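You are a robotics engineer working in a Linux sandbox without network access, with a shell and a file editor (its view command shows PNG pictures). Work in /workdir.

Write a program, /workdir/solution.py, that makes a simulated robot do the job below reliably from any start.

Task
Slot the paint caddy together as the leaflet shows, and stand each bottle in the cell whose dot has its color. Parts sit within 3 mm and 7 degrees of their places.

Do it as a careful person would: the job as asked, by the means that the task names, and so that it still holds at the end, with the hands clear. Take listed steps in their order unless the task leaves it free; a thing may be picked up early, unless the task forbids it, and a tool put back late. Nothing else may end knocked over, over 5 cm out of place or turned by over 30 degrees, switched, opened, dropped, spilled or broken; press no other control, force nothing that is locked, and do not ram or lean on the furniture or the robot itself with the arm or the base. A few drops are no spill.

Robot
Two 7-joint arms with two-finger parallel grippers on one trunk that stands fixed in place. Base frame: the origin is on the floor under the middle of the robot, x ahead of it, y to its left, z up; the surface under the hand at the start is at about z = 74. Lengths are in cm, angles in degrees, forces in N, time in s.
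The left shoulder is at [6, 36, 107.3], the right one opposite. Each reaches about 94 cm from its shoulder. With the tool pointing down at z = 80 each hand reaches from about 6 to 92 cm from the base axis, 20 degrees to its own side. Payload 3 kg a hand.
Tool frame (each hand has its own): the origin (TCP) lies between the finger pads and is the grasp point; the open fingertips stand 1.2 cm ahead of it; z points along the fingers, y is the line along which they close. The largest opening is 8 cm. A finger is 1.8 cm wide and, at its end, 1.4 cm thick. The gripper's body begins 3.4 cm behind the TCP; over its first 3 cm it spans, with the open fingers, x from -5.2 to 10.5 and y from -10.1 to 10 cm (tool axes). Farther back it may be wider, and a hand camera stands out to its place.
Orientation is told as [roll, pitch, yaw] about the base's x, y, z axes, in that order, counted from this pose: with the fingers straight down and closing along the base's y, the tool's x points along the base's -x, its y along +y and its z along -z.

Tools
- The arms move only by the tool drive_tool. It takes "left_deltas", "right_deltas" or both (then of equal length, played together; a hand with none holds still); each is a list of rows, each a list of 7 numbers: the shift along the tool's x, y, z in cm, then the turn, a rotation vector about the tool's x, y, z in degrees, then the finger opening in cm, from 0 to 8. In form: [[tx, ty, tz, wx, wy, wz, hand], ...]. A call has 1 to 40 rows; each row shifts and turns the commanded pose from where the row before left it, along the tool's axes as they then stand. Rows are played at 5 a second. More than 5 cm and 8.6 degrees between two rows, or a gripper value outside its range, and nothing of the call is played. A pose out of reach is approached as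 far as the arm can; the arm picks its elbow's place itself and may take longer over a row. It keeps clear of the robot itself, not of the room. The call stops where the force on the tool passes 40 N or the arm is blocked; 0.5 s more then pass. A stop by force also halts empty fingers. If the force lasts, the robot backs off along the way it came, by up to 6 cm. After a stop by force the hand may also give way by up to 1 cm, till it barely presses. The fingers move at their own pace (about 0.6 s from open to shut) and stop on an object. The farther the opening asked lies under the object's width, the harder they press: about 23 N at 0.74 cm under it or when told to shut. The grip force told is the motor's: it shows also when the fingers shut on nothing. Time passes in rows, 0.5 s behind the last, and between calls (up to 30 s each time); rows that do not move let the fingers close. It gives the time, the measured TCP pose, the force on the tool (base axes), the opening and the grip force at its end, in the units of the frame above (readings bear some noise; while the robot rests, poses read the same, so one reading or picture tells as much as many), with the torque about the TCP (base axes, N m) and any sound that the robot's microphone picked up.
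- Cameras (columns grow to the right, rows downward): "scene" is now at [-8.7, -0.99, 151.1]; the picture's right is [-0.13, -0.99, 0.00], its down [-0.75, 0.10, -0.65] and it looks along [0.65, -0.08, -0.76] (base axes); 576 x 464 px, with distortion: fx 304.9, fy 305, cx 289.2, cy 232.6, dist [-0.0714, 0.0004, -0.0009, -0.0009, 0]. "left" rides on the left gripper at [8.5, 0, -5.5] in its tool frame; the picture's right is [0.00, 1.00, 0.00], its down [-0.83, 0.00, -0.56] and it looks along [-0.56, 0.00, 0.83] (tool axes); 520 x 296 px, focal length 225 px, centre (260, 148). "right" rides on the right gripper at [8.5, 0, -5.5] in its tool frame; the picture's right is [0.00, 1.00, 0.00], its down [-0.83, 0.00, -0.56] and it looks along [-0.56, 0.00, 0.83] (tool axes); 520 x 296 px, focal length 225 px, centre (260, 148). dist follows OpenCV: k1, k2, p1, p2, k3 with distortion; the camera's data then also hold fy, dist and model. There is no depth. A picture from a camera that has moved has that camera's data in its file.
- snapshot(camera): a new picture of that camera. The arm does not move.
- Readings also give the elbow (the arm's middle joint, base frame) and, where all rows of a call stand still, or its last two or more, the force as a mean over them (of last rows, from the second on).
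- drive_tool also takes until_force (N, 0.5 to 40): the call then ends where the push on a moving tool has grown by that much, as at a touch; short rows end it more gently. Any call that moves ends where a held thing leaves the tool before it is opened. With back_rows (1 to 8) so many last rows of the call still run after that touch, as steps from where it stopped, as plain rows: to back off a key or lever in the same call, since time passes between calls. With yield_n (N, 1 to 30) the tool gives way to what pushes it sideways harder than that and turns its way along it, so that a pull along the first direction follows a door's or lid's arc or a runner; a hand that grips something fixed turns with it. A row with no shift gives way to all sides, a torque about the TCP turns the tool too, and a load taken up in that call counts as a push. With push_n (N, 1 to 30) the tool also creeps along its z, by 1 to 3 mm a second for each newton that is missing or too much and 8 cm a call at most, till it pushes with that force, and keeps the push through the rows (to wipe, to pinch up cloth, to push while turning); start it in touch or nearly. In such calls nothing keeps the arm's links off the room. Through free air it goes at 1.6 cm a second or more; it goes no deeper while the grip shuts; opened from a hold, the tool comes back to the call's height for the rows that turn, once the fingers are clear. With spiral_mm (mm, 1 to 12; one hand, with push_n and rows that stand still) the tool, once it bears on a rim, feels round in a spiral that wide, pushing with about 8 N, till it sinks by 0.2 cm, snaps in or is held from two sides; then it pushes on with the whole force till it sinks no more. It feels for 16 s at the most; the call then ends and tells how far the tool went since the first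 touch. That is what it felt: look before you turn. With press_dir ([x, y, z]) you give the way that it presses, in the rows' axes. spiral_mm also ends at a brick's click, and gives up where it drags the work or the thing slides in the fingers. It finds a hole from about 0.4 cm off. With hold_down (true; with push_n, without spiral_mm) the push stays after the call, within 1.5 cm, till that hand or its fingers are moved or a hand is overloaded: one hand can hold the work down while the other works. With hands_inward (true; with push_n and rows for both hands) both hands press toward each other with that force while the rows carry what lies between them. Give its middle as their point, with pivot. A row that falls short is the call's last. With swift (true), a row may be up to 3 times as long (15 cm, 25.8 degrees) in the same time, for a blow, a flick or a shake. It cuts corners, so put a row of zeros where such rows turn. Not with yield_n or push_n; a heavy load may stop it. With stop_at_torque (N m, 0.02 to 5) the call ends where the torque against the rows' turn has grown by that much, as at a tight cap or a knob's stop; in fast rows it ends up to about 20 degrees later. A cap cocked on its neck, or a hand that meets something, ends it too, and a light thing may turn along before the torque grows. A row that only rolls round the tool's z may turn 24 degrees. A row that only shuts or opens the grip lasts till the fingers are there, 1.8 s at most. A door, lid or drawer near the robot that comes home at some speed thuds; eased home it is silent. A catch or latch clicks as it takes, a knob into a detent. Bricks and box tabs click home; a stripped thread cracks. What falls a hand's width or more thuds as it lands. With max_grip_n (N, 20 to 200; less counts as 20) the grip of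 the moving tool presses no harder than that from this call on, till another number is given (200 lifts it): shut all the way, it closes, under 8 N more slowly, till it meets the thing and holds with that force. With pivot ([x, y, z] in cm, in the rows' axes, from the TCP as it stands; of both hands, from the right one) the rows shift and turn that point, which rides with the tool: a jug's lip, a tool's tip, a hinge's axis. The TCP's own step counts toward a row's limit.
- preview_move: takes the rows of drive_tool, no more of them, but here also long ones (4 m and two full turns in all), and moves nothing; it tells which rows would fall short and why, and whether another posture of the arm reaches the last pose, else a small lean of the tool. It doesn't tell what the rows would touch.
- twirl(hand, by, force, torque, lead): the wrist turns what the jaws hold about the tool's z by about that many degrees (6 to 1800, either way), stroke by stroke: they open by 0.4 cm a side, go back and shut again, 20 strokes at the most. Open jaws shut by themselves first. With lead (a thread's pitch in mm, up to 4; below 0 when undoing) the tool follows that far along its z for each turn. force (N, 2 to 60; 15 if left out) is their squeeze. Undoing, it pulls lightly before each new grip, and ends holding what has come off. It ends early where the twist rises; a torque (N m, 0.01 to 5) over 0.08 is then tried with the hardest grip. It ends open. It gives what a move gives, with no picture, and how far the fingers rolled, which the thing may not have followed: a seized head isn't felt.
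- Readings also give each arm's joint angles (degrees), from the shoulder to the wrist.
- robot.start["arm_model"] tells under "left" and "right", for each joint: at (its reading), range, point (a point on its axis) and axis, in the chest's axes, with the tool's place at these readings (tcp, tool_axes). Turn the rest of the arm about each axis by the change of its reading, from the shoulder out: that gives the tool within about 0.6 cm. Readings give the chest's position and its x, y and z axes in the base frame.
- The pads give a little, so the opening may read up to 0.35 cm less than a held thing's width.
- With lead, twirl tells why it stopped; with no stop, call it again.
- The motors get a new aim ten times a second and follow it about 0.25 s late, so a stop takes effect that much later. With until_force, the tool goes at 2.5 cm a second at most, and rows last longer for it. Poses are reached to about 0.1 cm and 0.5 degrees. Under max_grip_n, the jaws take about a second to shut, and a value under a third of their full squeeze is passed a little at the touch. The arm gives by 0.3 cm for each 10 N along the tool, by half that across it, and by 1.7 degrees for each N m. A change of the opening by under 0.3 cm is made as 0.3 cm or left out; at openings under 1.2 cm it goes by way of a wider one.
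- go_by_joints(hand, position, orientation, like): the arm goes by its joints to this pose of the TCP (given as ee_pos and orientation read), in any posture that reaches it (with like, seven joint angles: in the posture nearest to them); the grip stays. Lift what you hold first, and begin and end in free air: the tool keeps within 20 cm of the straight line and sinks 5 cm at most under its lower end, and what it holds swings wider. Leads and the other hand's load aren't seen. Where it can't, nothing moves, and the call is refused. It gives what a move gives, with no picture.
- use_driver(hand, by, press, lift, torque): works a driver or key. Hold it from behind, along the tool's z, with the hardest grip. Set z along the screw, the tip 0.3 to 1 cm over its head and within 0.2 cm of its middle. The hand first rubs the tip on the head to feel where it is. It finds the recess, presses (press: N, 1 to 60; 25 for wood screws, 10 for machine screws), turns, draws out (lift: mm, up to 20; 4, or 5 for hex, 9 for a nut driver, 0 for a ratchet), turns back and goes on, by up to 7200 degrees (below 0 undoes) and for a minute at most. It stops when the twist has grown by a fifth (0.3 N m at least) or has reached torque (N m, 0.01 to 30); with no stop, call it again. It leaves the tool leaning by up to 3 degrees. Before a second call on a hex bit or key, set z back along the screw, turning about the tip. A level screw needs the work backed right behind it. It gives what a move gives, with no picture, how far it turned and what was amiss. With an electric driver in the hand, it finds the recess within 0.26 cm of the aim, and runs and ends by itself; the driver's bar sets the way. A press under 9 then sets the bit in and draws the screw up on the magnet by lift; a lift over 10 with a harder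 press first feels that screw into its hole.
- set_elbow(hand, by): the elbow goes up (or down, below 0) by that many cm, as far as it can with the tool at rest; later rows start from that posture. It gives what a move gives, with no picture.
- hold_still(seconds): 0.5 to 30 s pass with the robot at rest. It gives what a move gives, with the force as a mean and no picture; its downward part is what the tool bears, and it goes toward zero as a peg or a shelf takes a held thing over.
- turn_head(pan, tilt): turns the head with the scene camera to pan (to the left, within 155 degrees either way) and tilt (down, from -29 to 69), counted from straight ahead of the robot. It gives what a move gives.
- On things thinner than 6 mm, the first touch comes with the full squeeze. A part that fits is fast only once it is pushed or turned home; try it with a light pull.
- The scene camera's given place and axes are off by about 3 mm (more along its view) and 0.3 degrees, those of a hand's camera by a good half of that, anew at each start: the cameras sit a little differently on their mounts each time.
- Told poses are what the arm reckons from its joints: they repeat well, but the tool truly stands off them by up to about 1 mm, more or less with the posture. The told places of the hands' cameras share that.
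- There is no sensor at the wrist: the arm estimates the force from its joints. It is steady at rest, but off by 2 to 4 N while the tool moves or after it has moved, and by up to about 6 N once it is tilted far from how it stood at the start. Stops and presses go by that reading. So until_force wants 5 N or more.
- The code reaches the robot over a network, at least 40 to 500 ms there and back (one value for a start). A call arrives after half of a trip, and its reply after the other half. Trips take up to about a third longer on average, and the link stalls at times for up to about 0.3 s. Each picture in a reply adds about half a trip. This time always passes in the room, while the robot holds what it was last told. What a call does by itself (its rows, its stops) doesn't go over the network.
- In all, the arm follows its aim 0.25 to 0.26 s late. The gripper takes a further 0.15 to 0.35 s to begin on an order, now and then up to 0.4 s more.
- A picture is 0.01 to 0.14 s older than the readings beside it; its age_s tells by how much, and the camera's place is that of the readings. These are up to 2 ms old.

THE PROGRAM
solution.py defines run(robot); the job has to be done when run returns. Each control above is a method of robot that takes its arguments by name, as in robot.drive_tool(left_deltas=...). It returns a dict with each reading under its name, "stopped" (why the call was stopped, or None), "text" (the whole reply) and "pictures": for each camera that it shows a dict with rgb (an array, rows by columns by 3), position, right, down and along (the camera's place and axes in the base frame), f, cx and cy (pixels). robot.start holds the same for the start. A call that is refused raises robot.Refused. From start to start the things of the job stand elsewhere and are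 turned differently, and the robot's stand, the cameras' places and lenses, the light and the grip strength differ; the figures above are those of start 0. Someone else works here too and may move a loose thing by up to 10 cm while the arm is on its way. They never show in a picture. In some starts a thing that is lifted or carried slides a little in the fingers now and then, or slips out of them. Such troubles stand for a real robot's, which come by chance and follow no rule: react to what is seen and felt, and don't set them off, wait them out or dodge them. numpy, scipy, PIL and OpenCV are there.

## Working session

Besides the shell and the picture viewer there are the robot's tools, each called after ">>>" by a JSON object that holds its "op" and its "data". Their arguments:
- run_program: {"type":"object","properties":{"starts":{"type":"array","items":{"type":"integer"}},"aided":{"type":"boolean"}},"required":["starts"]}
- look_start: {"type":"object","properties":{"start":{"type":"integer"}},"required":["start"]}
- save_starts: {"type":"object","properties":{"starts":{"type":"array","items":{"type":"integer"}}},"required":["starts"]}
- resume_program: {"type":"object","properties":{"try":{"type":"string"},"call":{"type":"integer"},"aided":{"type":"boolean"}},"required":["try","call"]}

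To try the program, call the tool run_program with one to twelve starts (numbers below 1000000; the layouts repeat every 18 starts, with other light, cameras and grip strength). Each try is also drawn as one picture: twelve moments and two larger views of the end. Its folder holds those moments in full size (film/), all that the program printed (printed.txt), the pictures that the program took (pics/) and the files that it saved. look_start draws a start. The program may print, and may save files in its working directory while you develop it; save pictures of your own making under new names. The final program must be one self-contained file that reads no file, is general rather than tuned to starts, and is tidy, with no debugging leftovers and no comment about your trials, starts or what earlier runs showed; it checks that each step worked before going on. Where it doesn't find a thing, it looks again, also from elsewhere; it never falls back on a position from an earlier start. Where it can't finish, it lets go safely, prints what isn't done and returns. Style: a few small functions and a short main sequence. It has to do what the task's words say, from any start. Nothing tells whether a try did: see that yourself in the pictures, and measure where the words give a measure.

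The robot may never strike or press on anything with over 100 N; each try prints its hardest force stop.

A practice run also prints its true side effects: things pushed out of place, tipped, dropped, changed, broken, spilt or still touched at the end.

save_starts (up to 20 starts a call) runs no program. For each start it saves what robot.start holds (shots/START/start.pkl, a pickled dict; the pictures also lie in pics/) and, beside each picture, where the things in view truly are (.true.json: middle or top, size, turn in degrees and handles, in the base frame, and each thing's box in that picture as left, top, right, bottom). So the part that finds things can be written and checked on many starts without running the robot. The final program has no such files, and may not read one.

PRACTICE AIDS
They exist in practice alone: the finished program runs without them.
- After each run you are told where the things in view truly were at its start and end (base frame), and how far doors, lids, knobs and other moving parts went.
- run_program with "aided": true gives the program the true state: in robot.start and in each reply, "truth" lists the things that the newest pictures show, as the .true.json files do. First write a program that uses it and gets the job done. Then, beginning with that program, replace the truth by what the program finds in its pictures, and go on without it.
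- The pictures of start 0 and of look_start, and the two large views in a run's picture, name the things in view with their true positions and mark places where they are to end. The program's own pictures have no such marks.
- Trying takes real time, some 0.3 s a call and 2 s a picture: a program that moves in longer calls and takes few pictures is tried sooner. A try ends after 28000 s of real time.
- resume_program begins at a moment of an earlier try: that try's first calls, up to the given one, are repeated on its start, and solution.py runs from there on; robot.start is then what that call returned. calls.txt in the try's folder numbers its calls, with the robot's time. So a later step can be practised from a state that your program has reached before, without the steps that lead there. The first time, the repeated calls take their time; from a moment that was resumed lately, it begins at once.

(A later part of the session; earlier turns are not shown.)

```bash
cd /workdir; cat dev/build.sh; wc -l dev/p*.py; cat dev/p1_geometry.py dev/p2_shapes.py dev/p5_hand.py
```

```text
#!/bin/bash
# build.sh [experiment.py] : development build with the logging wrapper
cd /workdir; cat dev/p[0-9]*_*.py $@ dev/dbg.py > solution.py; python3 -m py_compile solution.py
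  109 dev/p1_geometry.py
  194 dev/p2_shapes.py
  146 dev/p3_vision.py
  232 dev/p4_find.py
  202 dev/p5_hand.py
  256 dev/p6_bench.py
  234 dev/p7_plan.py
  323 dev/p8_steps.py
 1696 total
"""Slots the paint caddy together and stands each bottle in the cell whose dot has its colour.

Lengths are in cm and angles in degrees. A pose is a 4 x 4 matrix in the robot's base frame.
"""
import itertools
from collections import Counter, namedtuple
from contextlib import suppress

import cv2
import numpy as np
from scipy.ndimage import maximum_filter1d
from scipy.optimize import linear_sum_assignment
from scipy.spatial import cKDTree
from scipy.spatial.transform import Rotation

TABLE, MAT, FLOOR = 74.0, 74.9, 76.3    # heights of the table, the mat and the caddy's floor
PITCH, THICK, GROOVE, NOTCH = 4.4, 0.6, 0.8, 2.4
SLOTS = PITCH * np.arange(2.5, -3, -1)
CELLS = [(x * PITCH, y * PITCH) for x in (0.5, -0.5) for y in (2, 1, 0, -1, -2)]
X, Y, Z = np.eye(3)


class Trouble(Exception):
    """A step did not work."""


class NoWay(Trouble):
    """No hand can do a step as things stand."""


# ---------------------------------------------------------------- geometry

def pose(at=(0, 0, 0), turn=(0, 0, 0)):
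    """The pose with this origin and rotation vector."""
    T = np.eye(4)
    T[:3, :3], T[:3, 3] = cv2.Rodrigues(np.radians(np.array(turn, float)))[0], at
    return T


def spin(axis, angle):
    return pose(turn=axis * angle)


def flat(x, y, z, yaw=0.0):
    return pose((x, y, z), Z * yaw)


def shifts(offsets):
    moves = np.tile(np.eye(4), (len(offsets), 1, 1))
    moves[:, :3, 3] = offsets
    return moves


def shifted(T, by):
    return pose(by) @ T


def apply(T, points):
    return np.asarray(points, float) @ T[:3, :3].T + T[:3, 3]


def turn_of(T):
    return Rotation.from_matrix(T[:3, :3]).as_rotvec(degrees=True)


def yaw_of(T):
    return np.degrees(np.arctan2(T[1, 0], T[0, 0]))


def norm(v):
    return np.linalg.norm(v, axis=-1)


def unit(v):
    return v / (norm(v)[..., None] + 1e-9)


def grid(*axes):
    return np.stack(np.meshgrid(*axes, indexing='ij'), -1)


def block(*spans, step=0.4):
    """Points that fill the box with these spans along x, y and z."""
    return grid(*(np.linspace(a, b, int(np.ceil(abs(b - a) / step)) + 1) for a, b in spans)).reshape(-1, 3)


def rectangle(x, y, half_x, half_y):
    return np.array([(x + i * half_x, y + j * half_y, 0) for i, j in ((-1, -1), (1, -1), (1, 1), (-1, 1))])


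def ring(radius, count, height=0.0):
    a = (np.arange(count) + 0.5) * 2 * np.pi / count
    return np.column_stack([radius * np.cos(a), radius * np.sin(a), np.full(count, height)])


def along(corners, step, margin=0.08):
    """Points on the sides of a closed outline, and each side's direction."""
    points, ways = [], []
    for a, b in zip(corners, np.roll(corners, -1, 0)):
        length = norm(b - a)
        count = max(1, int((length - 2 * margin) / step))
        share = (margin + (length - 2 * margin) * (np.arange(count) + 0.5) / count) / length
        points.append(a + share[:, None] * (b - a))
        ways.append(np.tile((b - a) / length, (count, 1)))
    return np.vstack(points), np.vstack(ways)


inv = np.linalg.inv
DOWN = spin(Y, 180)


# ---------------------------------------------------------------- the things of the job
# A shape has a cloud of points, a gap(points) that is negative inside it, and an outline(eye):
# one row for each piece of edge, made by edges().

def edges(points, ways, outs, tones):
    """Rows of an edge's place, its direction, a way across it and how it brightens that way (0: unknown)."""
    table = np.empty((len(points), 10))
    table[:, :3], table[:, 3:6], table[:, 6:9], table[:, 9] = points, ways, outs, tones
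    return table


def moved(T, table):
    return edges(apply(T, table[:, :3]), table[:, 3:6] @ T[:3, :3].T, table[:, 6:9] @ T[:3, :3].T, table[:, 9])


class Thing:
    """A shape at a pose. A bottle's seat is the cell that has its colour."""

    def __init__(self, shape, where, fallen=False):
        self.shape, self.pose, self.fallen, self.seat = shape, where, fallen, None

    @property
    def cloud(self):
        return apply(self.pose, self.shape.cloud)

    @property
    def middle(self):
        return apply(self.pose, Z * self.shape.height / 2)

    @property
    def upright(self):
        return self.pose[2, 2] > 0.9

    def hides(self, points, eye, margin):
        """Whether the lines of sight from eye to the points pass through this thing."""
        T = inv(self.pose)
        points, eye = apply(T, points), apply(T, eye)
        rays = eye - points + 1e-9
        walls = (self.shape.bounds[:, None] + np.array([-margin, margin])[:, None, None] - points) / rays
        enter, leave = np.maximum(walls.min(0).max(1), 0), np.minimum(walls.max(0).min(1), 1)
        hit = enter < leave
        if hit.any():
            shares = np.linspace(enter[hit], leave[hit], 16, axis=1)[..., None]
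            hit[hit] = self.shape.gap(points[hit, None] + shares * rays[hit, None]).min(1) < margin
        return hit


class Plate:
    """A flat part: x runs along it, y across it and z up from the middle of its lower edge."""
    pace = 1.0

    def __init__(self, name, *halves):
        loops = [np.array([(x, 0, z) for x, z in half + [(-x, z) for x, z in half[::-1]]], float) for half in halves]
        self.name, self.corners = name, loops[0]
        self.length, self.height = np.ptp(self.corners[:, 0]), self.corners[:, 2].max()
        self.bounds = np.array([self.corners.min(0) - Y * THICK / 2, self.corners.max(0) + Y * THICK / 2])
        self.points, self.ways = (np.vstack(column) for column in zip(*(along(loop, 0.3) for loop in loops)))
        self.outs = np.cross(Y, self.ways)
        self.top = np.ptp(self.corners[self.corners[:, 2] == self.height, 0])
        self.figure = self.points[::3] + Y * THICK / 2, self.ways[::3]
        ends = np.stack([self.corners, np.roll(self.corners, -1, 0)], 1) + Y * THICK / 2
        self.rims = ends[norm(ends[:, 1] - ends[:, 0]) > self.length / 3]
        mask = cv2.fillPoly(np.zeros((900, 1400), np.uint8), [self._pixels(loop) for loop in loops], 1)
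        self.distance = (cv2.distanceTransform(1 - mask, cv2.DIST_L2, 3) - cv2.distanceTransform(mask, cv2.DIST_L2, 3)) / 50
        cloud = np.vstack([block(*self.bounds.T, step=0.3), self.points + Y * THICK / 2, self.points - Y * THICK / 2])
        self.cloud = cloud[self.gap(cloud) < 0.03]

    @staticmethod
    def _pixels(points):
        return np.clip(points[..., ::2] * 50 + (700, 75), 0, (1399, 899)).round().astype(np.int32)

    def gap(self, points):
        column, row = np.moveaxis(self._pixels(points), -1, 0)
        return np.maximum(self.distance[row, column], np.abs(points[..., 1]) - THICK / 2)

    def outline(self, eye):
        """The cut rim is darker than whatever lies beside it, unless it faces up to the light."""
        rim, dark = np.sum(self.outs * unit(eye - self.points), 1) > 0.05, self.outs[:, 2] < 0.5
        tables = []
        for side in (Y, -Y):
            points = self.points + side * THICK / 2
            if side @ eye > THICK / 2:
                tables.append(edges(points, self.ways, -self.outs, rim & dark))
            else:
                tables.append(edges(points, self.ways, side, dark)[rim])
        ways = unit(np.roll(self.corners, -1, 0) - self.corners)
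        facing = np.sum(np.cross(Y, ways) * unit(eye - self.corners), 1) > 0.1
        folds = facing | np.roll(facing, 1)
        tables += [edges(self.corners + y * Y, Y, ways, 0)[folds] for y in (-0.16, -0.05, 0.05, 0.16)]
        return np.vstack(tables)


def notch(x, z, depth):
    """The corners of a notch with a bevelled mouth at height z, from left to right."""
    bevel = z + np.sign(depth) * 0.3
    return [(x - 0.5, z), (x - 0.35, bevel), (x - 0.35, z + depth),
            (x + 0.35, z + depth), (x + 0.35, bevel), (x + 0.5, z)]


COMB = [corner for x in SLOTS[2::-1] for corner in notch(x, 0, NOTCH)] + [(12.4, 0), (12.4, 4.6), (12.2, 4.8)]
DIVIDER = Plate('divider', [(5.9, 0), (5.9, 5.4), (5.72, 5.6)] + notch(PITCH, 5.6, -NOTCH)[::-1]
                + notch(0, 5.6, -NOTCH)[:2:-1])
SIDE = Plate('side', COMB)
HANDLE = Plate('handle', COMB + [(10.05, 4.8), (6.95, 13.8), (6.55, 14.35), (5.9, 14.6)],
               [(3.05, 13), (3.95, 12.63), (4.3, 11.75), (3.95, 10.87), (3.05, 10.5)])


class Base:
    """The caddy's base: its origin is the middle of its top, and its slots run along x."""
    name, height = 'base', 0.0
    bounds = np.array([(-6.6, -13, MAT - FLOOR), (6.6, 13, 0)])
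    cloud = block((-6.6, 6.6), (-13, 13), (0, 0), step=0.3)

    def __init__(self):
        shapes = [(rectangle(0, 0, 6.6, 13), 0.5, -1)] + [(rectangle(0, y, 5.95, 0.35), 0.3, 1) for y in SLOTS]
        shapes += [(ring(1.2, 16) + (x, y, 0), 1, 0) for x, y in CELLS]
        sides = [(*along(corners, step), tone) for corners, step, tone in shapes]
        self.table = np.vstack([edges(points, ways, np.cross(ways, Z), tone) for points, ways, tone in sides])

    def gap(self, points):
        return np.maximum(self.bounds[0] - points, points - self.bounds[1]).max(-1)

    def outline(self, eye):
        return self.table


class Rack:
    """Two rails on the mat, between which a plate stands until it is needed."""
    name, height = 'rack', 1.45

    def __init__(self, plate):
        self.plate, half = plate, min(0.3 * plate.length, 7.5) + 0.3
        self.bounds = np.array([(-half, -1.2, 0), (half, 1.2, self.height)])
        self.cloud = block((-half, half), (-1.2, 1.2), (self.height,) * 2, step=0.3)
        sides = [along(rectangle(0, y, half, 0.4) + Z * z, 0.3) for y in (-0.76, 0.76) for z in (0, self.height)]
        self.table = np.vstack([edges(points, ways, np.cross(ways, Z), 0) for points, ways in sides])

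    def gap(self, points):
        box = np.maximum(self.bounds[0] - points, points - self.bounds[1]).max(-1)
        return np.maximum(box, 0.55 - np.abs(points[..., 1]))

    def outline(self, eye):
        return self.table


class Bottle:
    """A paint bottle: z runs up its axis from its foot to its white cap."""
    name, height, pace = 'bottle', 10.0, 2.5
    bounds = np.array([(-1.7, -1.7, 0), (1.7, 1.7, 10)])

    def __init__(self):
        self.cloud = np.vstack([ring(self.radius(z), 28, z) for z in np.linspace(0, 10, 31)]
                               + [ring(r, 12, z) for r in (0.1, 0.5, 0.9) for z in (0, 10)])
        half = [(1.7, 0), (1.7, 7.2), (1.25, 8.1), (1.25, 10)]
        self.figure = along(np.array([(x, 0, z) for x, z in half + [(-x, z) for x, z in half[::-1]]]), 0.5)
        self.rims = np.array([[(1.7, 0, a), (1.7, 0, b)] for a, b in ((0, 7.2), (1.7, 4.35))])

    @staticmethod
    def radius(z):
        return np.interp(z, (7.2, 8.1), (1.7, 1.25))

    def gap(self, points):
        return np.maximum(norm(points[..., :2]) - self.radius(points[..., 2]), np.abs(points[..., 2] - 5) - 5)

    def outline(self, eye):
        circles = [ring(1.7, 32, 0.35), ring(1.7, 16, 1.7), ring(1.7, 16, 4.35),
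                   ring(1.25, 32, 8.15), ring(1.25, 40, 10), ring(0.95, 28, 10.05)]
        tables = [edges(points, np.cross(Z, points), points * (1, 1, 0), 0) for points in circles]
        heights = np.r_[0.5:7.1:0.3, 8.3:9.9:0.3]
        radii = self.radius(heights)
        for sign in (1, -1):
            a = np.arctan2(eye[1], eye[0]) + sign * np.arccos(radii / max(norm(eye[:2]), 1.7))
            outs = np.column_stack([np.cos(a), np.sin(a), 0 * a])
            tables.append(edges(outs * radii[:, None] + heights[:, None] * Z, Z, outs, 0))
        return np.vstack(tables)


class Leaflet:
    """The board that leans back behind the mat, with the room under it: its origin is the middle of its foot."""
    name, height, lean = 'leaflet', 0.0, spin(Y, 28)
    bounds = np.array([(0, -21, 0), (14, 21, 26.2)])
    cloud = apply(lean, block((0, 0), (-21, 21), (0, 29.7)))

    def gap(self, points):
        return np.maximum(-points @ self.lean[:3, 0], np.abs(points[..., 1]) - 21)

    def outline(self, eye):
        points, ways = along(np.array([(0, -21, 0), (0, 21, 0), (0, 21, 29.7), (0, -21, 29.7)]), 0.6)
        return moved(self.lean, edges(points, ways, np.cross(X, ways), 0))


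BASE, BOTTLE, LEAFLET = Base(), Bottle(), Leaflet()


# ---------------------------------------------------------------- the hands

def shell(*spans, step):
    """Points on the faces of a box."""
    points = block(*spans, step=step)
    return points[np.any(np.isclose(points[..., None], np.array(spans)), (1, 2))]


BODY = np.vstack([shell(*box, step=0.7) for box in (
    ((-1.8, 1.8), (-10, 10), (-6, -3.4)), ((-3, 3), (-10, 10), (-10, -6)), ((-5.2, -2.8), (-1.6, 1.6), (-8.3, -4.2)),
    ((3, 8), (-1.5, 1.5), (-10, -6.4)), ((7.6, 11), (-2.2, 2.2), (-8.3, -4.8)), ((-6, 6), (-6, 6), (-14, -11)))])
JAW = np.vstack([shell(*box, step=0.4) for box in (
    ((-0.9, 0.9), (0, 1.4), (-0.6, 1.2)), ((-1, 1), (0.5, 2.1), (-2, -0.6)), ((-1.2, 1.2), (0.5, 2.8), (-3.4, -2)))])


WRIST = np.vstack([ring(6 * np.sin(a), int(28 * np.sin(a)), -6 * np.cos(a)) for a in np.linspace(0.15, 1.5, 7)])


def hand_cloud(opening):
    return np.vstack([BODY] + [(JAW + Y * opening / 2) * (1, sign, 1) for sign in (1, -1)])


def tool(x, y, z, yaw=0.0, pitch=0.0):
    return flat(x, y, z, yaw) @ spin(Y, pitch) @ DOWN


class Relief:
    """A map of how high some things reach, widened and raised by each of three margins."""

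    def __init__(self, things, ground=MAT):
        heights = np.full(PLAN.shape[:2], ground, np.float32)
        for cloud in (thing.cloud for thing in things):
            np.maximum.at(heights, self.cells(cloud), cloud[:, 2])
        discs = {m: cv2.getStructuringElement(cv2.MORPH_ELLIPSE, (2 * round(m / CELL) + 1,) * 2) for m in (0.2, 0.6, 1.6)}
        self.maps = {margin: cv2.dilate(heights, disc) + margin for margin, disc in discs.items()}

    @staticmethod
    def cells(points):
        return tuple(np.clip((points[:, :2] - PLAN[0, 0, :2]) / CELL + 0.5, 0, np.subtract(PLAN.shape[:2], 1)).astype(int).T)

    def lift(self, points, margin):
        """How far the points have to rise to keep that margin."""
        return (self.maps[margin][self.cells(points)] - points[:, 2]).max()

    def crowding(self, points):
        """A cost for coming near the things; infinite for touching them."""
        if self.lift(points, 0.2) > 0:
            return np.inf
        return 2 * np.clip(self.lift(points, 0.6), 0, 1) + 0.5 * np.clip(self.lift(points, 1.6), 0, 1)


class Hand:
    """One arm with its gripper and camera."""

    def __init__(self, robot, side):
        self.robot, self.side, self.sign = robot, side, 1 if side == 'left' else -1
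        self.reply, self.opening, self.mount, self.gain = robot.start, 8.0, np.eye(4), 1.0
        self.pose, self.failed, self.stuck = self.measured, [], False
        self.load, self.taken, self.change, self.origin = None, None, None, None
        joint = self.reply['arm_model'][side]['point'][0]
        self.shoulder = self.reply['chest position'] + joint @ np.array(self.reply['chest axes'])

    @property
    def measured(self):
        T = np.eye(4)
        T[:3, :3] = Rotation.from_euler('xyz', self.reply[self.side + '_orientation'], degrees=True).as_matrix()
        return shifted(T @ DOWN, self.reply[self.side + '_ee_pos'])

    @property
    def width(self):
        return self.reply[self.side + '_width']

    @property
    def joints(self):
        return self.reply[self.side + '_joint angles']

    @property
    def held(self):
        return Thing(self.load.shape, self.pose @ self.load.pose)

    def angles(self, T):
        """A tool pose's tilt as a rotation vector, its yaw, and the yaw in the middle of the wrist's range."""
        tilt = unit(np.cross(T[:3, 2], Z)) * np.degrees(np.arccos(np.clip(-T[2, 2], -1, 1)))
        way = T[:3, 3] - self.shoulder
        middle = np.degrees(np.arctan2(way[1], way[0])) - 45 * self.sign
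        return tilt, middle + (yaw_of(pose(turn=-tilt) @ T @ DOWN) - middle + 180) % 360 - 180, middle

    def stretch(self, T, rise=8):
        """How far the wrist is from the shoulder at a tool pose, or on rising from it."""
        arms = T[:3, 3] - 21 * T[:3, 2] + np.outer((0, rise), Z) - self.shoulder
        return np.hypot(arms @ T[:3, 2], norm(np.cross(arms, T[:3, 2])) - 8.8).max()

    def bend(self, T):
        """About how far the fingers point below the line of the forearm at a tool pose."""
        out = unit((T[:3, 3] - self.shoulder) * (1, 1, 0))
        lean = np.arctan2(T[:3, 2] @ out, -T[2, 2])
        arm = T[:3, 3] - 21 * T[:3, 2] - 8.8 * (np.cos(lean) * out + np.sin(lean) * Z) - self.shoulder
        corner = np.arccos(min((arm @ arm + 39.3 ** 2 - 32.7 ** 2) / (2 * 39.3 * norm(arm)), 1))
        return 78 - np.degrees(lean + corner - np.arcsin(arm[2] / norm(arm)))

    def cloud(self, T, points):
        """Points told in the tool's frame, and the underside of the wrist and forearm, at a tool pose."""
        arm = T[:3, 3] - 21 * T[:3, 2] - self.shoulder
        arm -= 8.8 * unit(arm - arm @ T[:3, 2] * T[:3, 2])
        elbow = arm / 2 + Z * np.sqrt(max(36 ** 2 - arm @ arm / 4, 0))
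        return np.vstack([apply(T, points)] + [self.shoulder + at + WRIST for at in np.linspace(arm, elbow, 8)[:4]])

    def effort(self, T):
        """A cost for reaching a tool pose: higher where that has gone wrong before, infinite out of reach."""
        stretch, bend, (_, yaw, middle) = self.stretch(T), self.bend(T), self.angles(T)
        doubts = sum(np.abs(T - failed)[:3, :3].max() < 0.15 and norm((T - failed)[:3, 3]) < 2 for failed in self.failed)
        if not 30 < stretch < 71.5 or abs(yaw - middle) > 148 or bend < -23 or doubts > 2:
            return np.inf
        return (max(stretch - 66, 0) ** 2 / 8 + stretch / 50 + max(25 - bend, 0) / 8 + ((yaw - middle) / 150) ** 2
                + 8 * T[2, 1] ** 2 + 3 * doubts)

    def within_reach(self, T):
        """A tool pose, leant outward as far as it takes to reach it."""
        axis = unit(np.cross(T[:3, 3] - self.shoulder, Z)) @ T[:3, :3]
        poses = [T @ spin(axis, lean) for lean in range(0, 31, 3)]
        return next((T for T in poses if self.stretch(T, 0) < 70.5), poses[-1])

    def order(self, control, **arguments):
        try:
            self.reply = control(**arguments)
        except self.robot.Refused as refusal:
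            self.pose = self.measured
            raise Trouble(f'the {self.side} arm refused a move') from refusal

    def drive(self, rows, **options):
        """Plays rows and tells why they were cut short, if they were."""
        for k in range(0, len(rows), 40):
            part = [[float(v) for v in (*row, self.opening)] for row in rows[k:k + 40]]
            self.order(self.robot.drive_tool, **{self.side + '_deltas': part}, **options)
            if self.reply['stopped']:
                self.pose = self.measured
                break
        if self.load and self.width < 0.15:
            name, self.load = self.load.shape.name, None
            raise Trouble(f'the {name} slipped out of the fingers')
        return self.reply['stopped']

    def move(self, *goals, step=4.0, until_force=None):
        """Goes straight from goal to goal. With until_force, tells whether a touch ended the move."""
        rows = []
        for goal in goals:
            shift, turn = goal[:3, 3] - self.pose[:3, 3], turn_of(inv(self.pose) @ goal)
            count = int(np.ceil(max(norm(shift) / step, norm(turn) / max(2 * step, 3), 1e-3)))
            rows += [np.r_[shift @ (self.pose @ pose(turn=turn * k / count))[:3, :3], turn] / count for k in range(count)]
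            self.pose = goal
        if until_force and self.drive(rows, until_force=until_force):
            return True
        if not until_force and self.drive(rows + [np.zeros(6)] * 2):
            raise Trouble(f'the {self.side} hand was stopped on its way')
        if norm(self.measured[:3, 3] - self.pose[:3, 3]) > 1.5:
            self.pose, self.stuck = self.measured, True
            raise Trouble(f'the {self.side} hand did not get where it should')
        return False

    def travel(self, goal, relief):
        """Goes up, across and down to a goal, clear of what the relief holds; a load goes low and slowly."""
        a, b = (np.r_[T[:3, 3], np.hstack(self.angles(T)[:2])] for T in (self.pose, goal))
        count = int(max(norm((b - a)[:2]) / 3, norm((b - a)[3:]) / 7)) + 2
        path = [pose(s[:3], s[3:6]) @ spin(Z, s[6]) @ DOWN for s in np.linspace(a, b, count)]
        points = np.vstack([hand_cloud(max(self.opening, self.width))] + ([self.load.cloud] if self.load else []))
        needs = [T[2, 3] + relief.lift(self.cloud(T, points), 1.6) for T in path]
        needs = maximum_filter1d(needs, 3) + 0.8 if self.load else np.full(count, max(needs))
        arch = np.minimum(np.maximum.accumulate(needs), np.maximum.accumulate(needs[::-1])[::-1])
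        heights = np.maximum(arch, np.linspace(a[2], b[2], count))
        path = [self.within_reach(shifted(T, Z * (z - T[2, 3]))) for T, z in zip(path, heights)]
        for leg in np.array_split(path + [goal], int(norm((b - a)[3:]) / 50) + 1):
            self.raise_elbow()
            self.move(*leg, step=self.load.shape.pace if self.load else 4)

    def raise_elbow(self):
        """Brings the elbow back up once it has swung aside, toward the wall or the other arm."""
        axis = unit(self.pose[:3, 3] - 21 * self.pose[:3, 2] - self.shoulder)
        aside, elbow = unit(np.cross(axis, Z)), self.reply[self.side + '_elbow'] - self.shoulder
        if abs(elbow @ aside) > 0.25 * elbow @ np.cross(aside, axis):
            self.order(self.robot.set_elbow, hand=self.side, by=30)

    def unwind(self, relief):
        """Brings an empty arm that is stuck, or whose joints have wound up, back to an easy posture."""
        if (self.stuck or abs(self.joints[2]) > 55 or abs(self.joints[4]) > 100) and not self.load:
            goal = tool(59, 30 * self.sign, 110)
            with suppress(Trouble):
                self.travel(goal, relief)
            note('  unwind', self.side, self.joints, self.pose[:3, 3])  # DEV
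            self.order(self.robot.go_by_joints, hand=self.side, position=goal[:3, 3].tolist(),
                       orientation=[0, 0, 0], like=[5, 0, 0, 120, 0, 60, 5])
            self.pose, self.stuck = self.measured, False

    def grip(self, opening):
        self.opening = opening
        self.drive([np.zeros(6)])

    def look(self):
        view = View(self.robot.snapshot(camera=self.side)['pictures'][self.side], self.mount, self.gain, self.width)
        self.pose = view.tool
        return view
```

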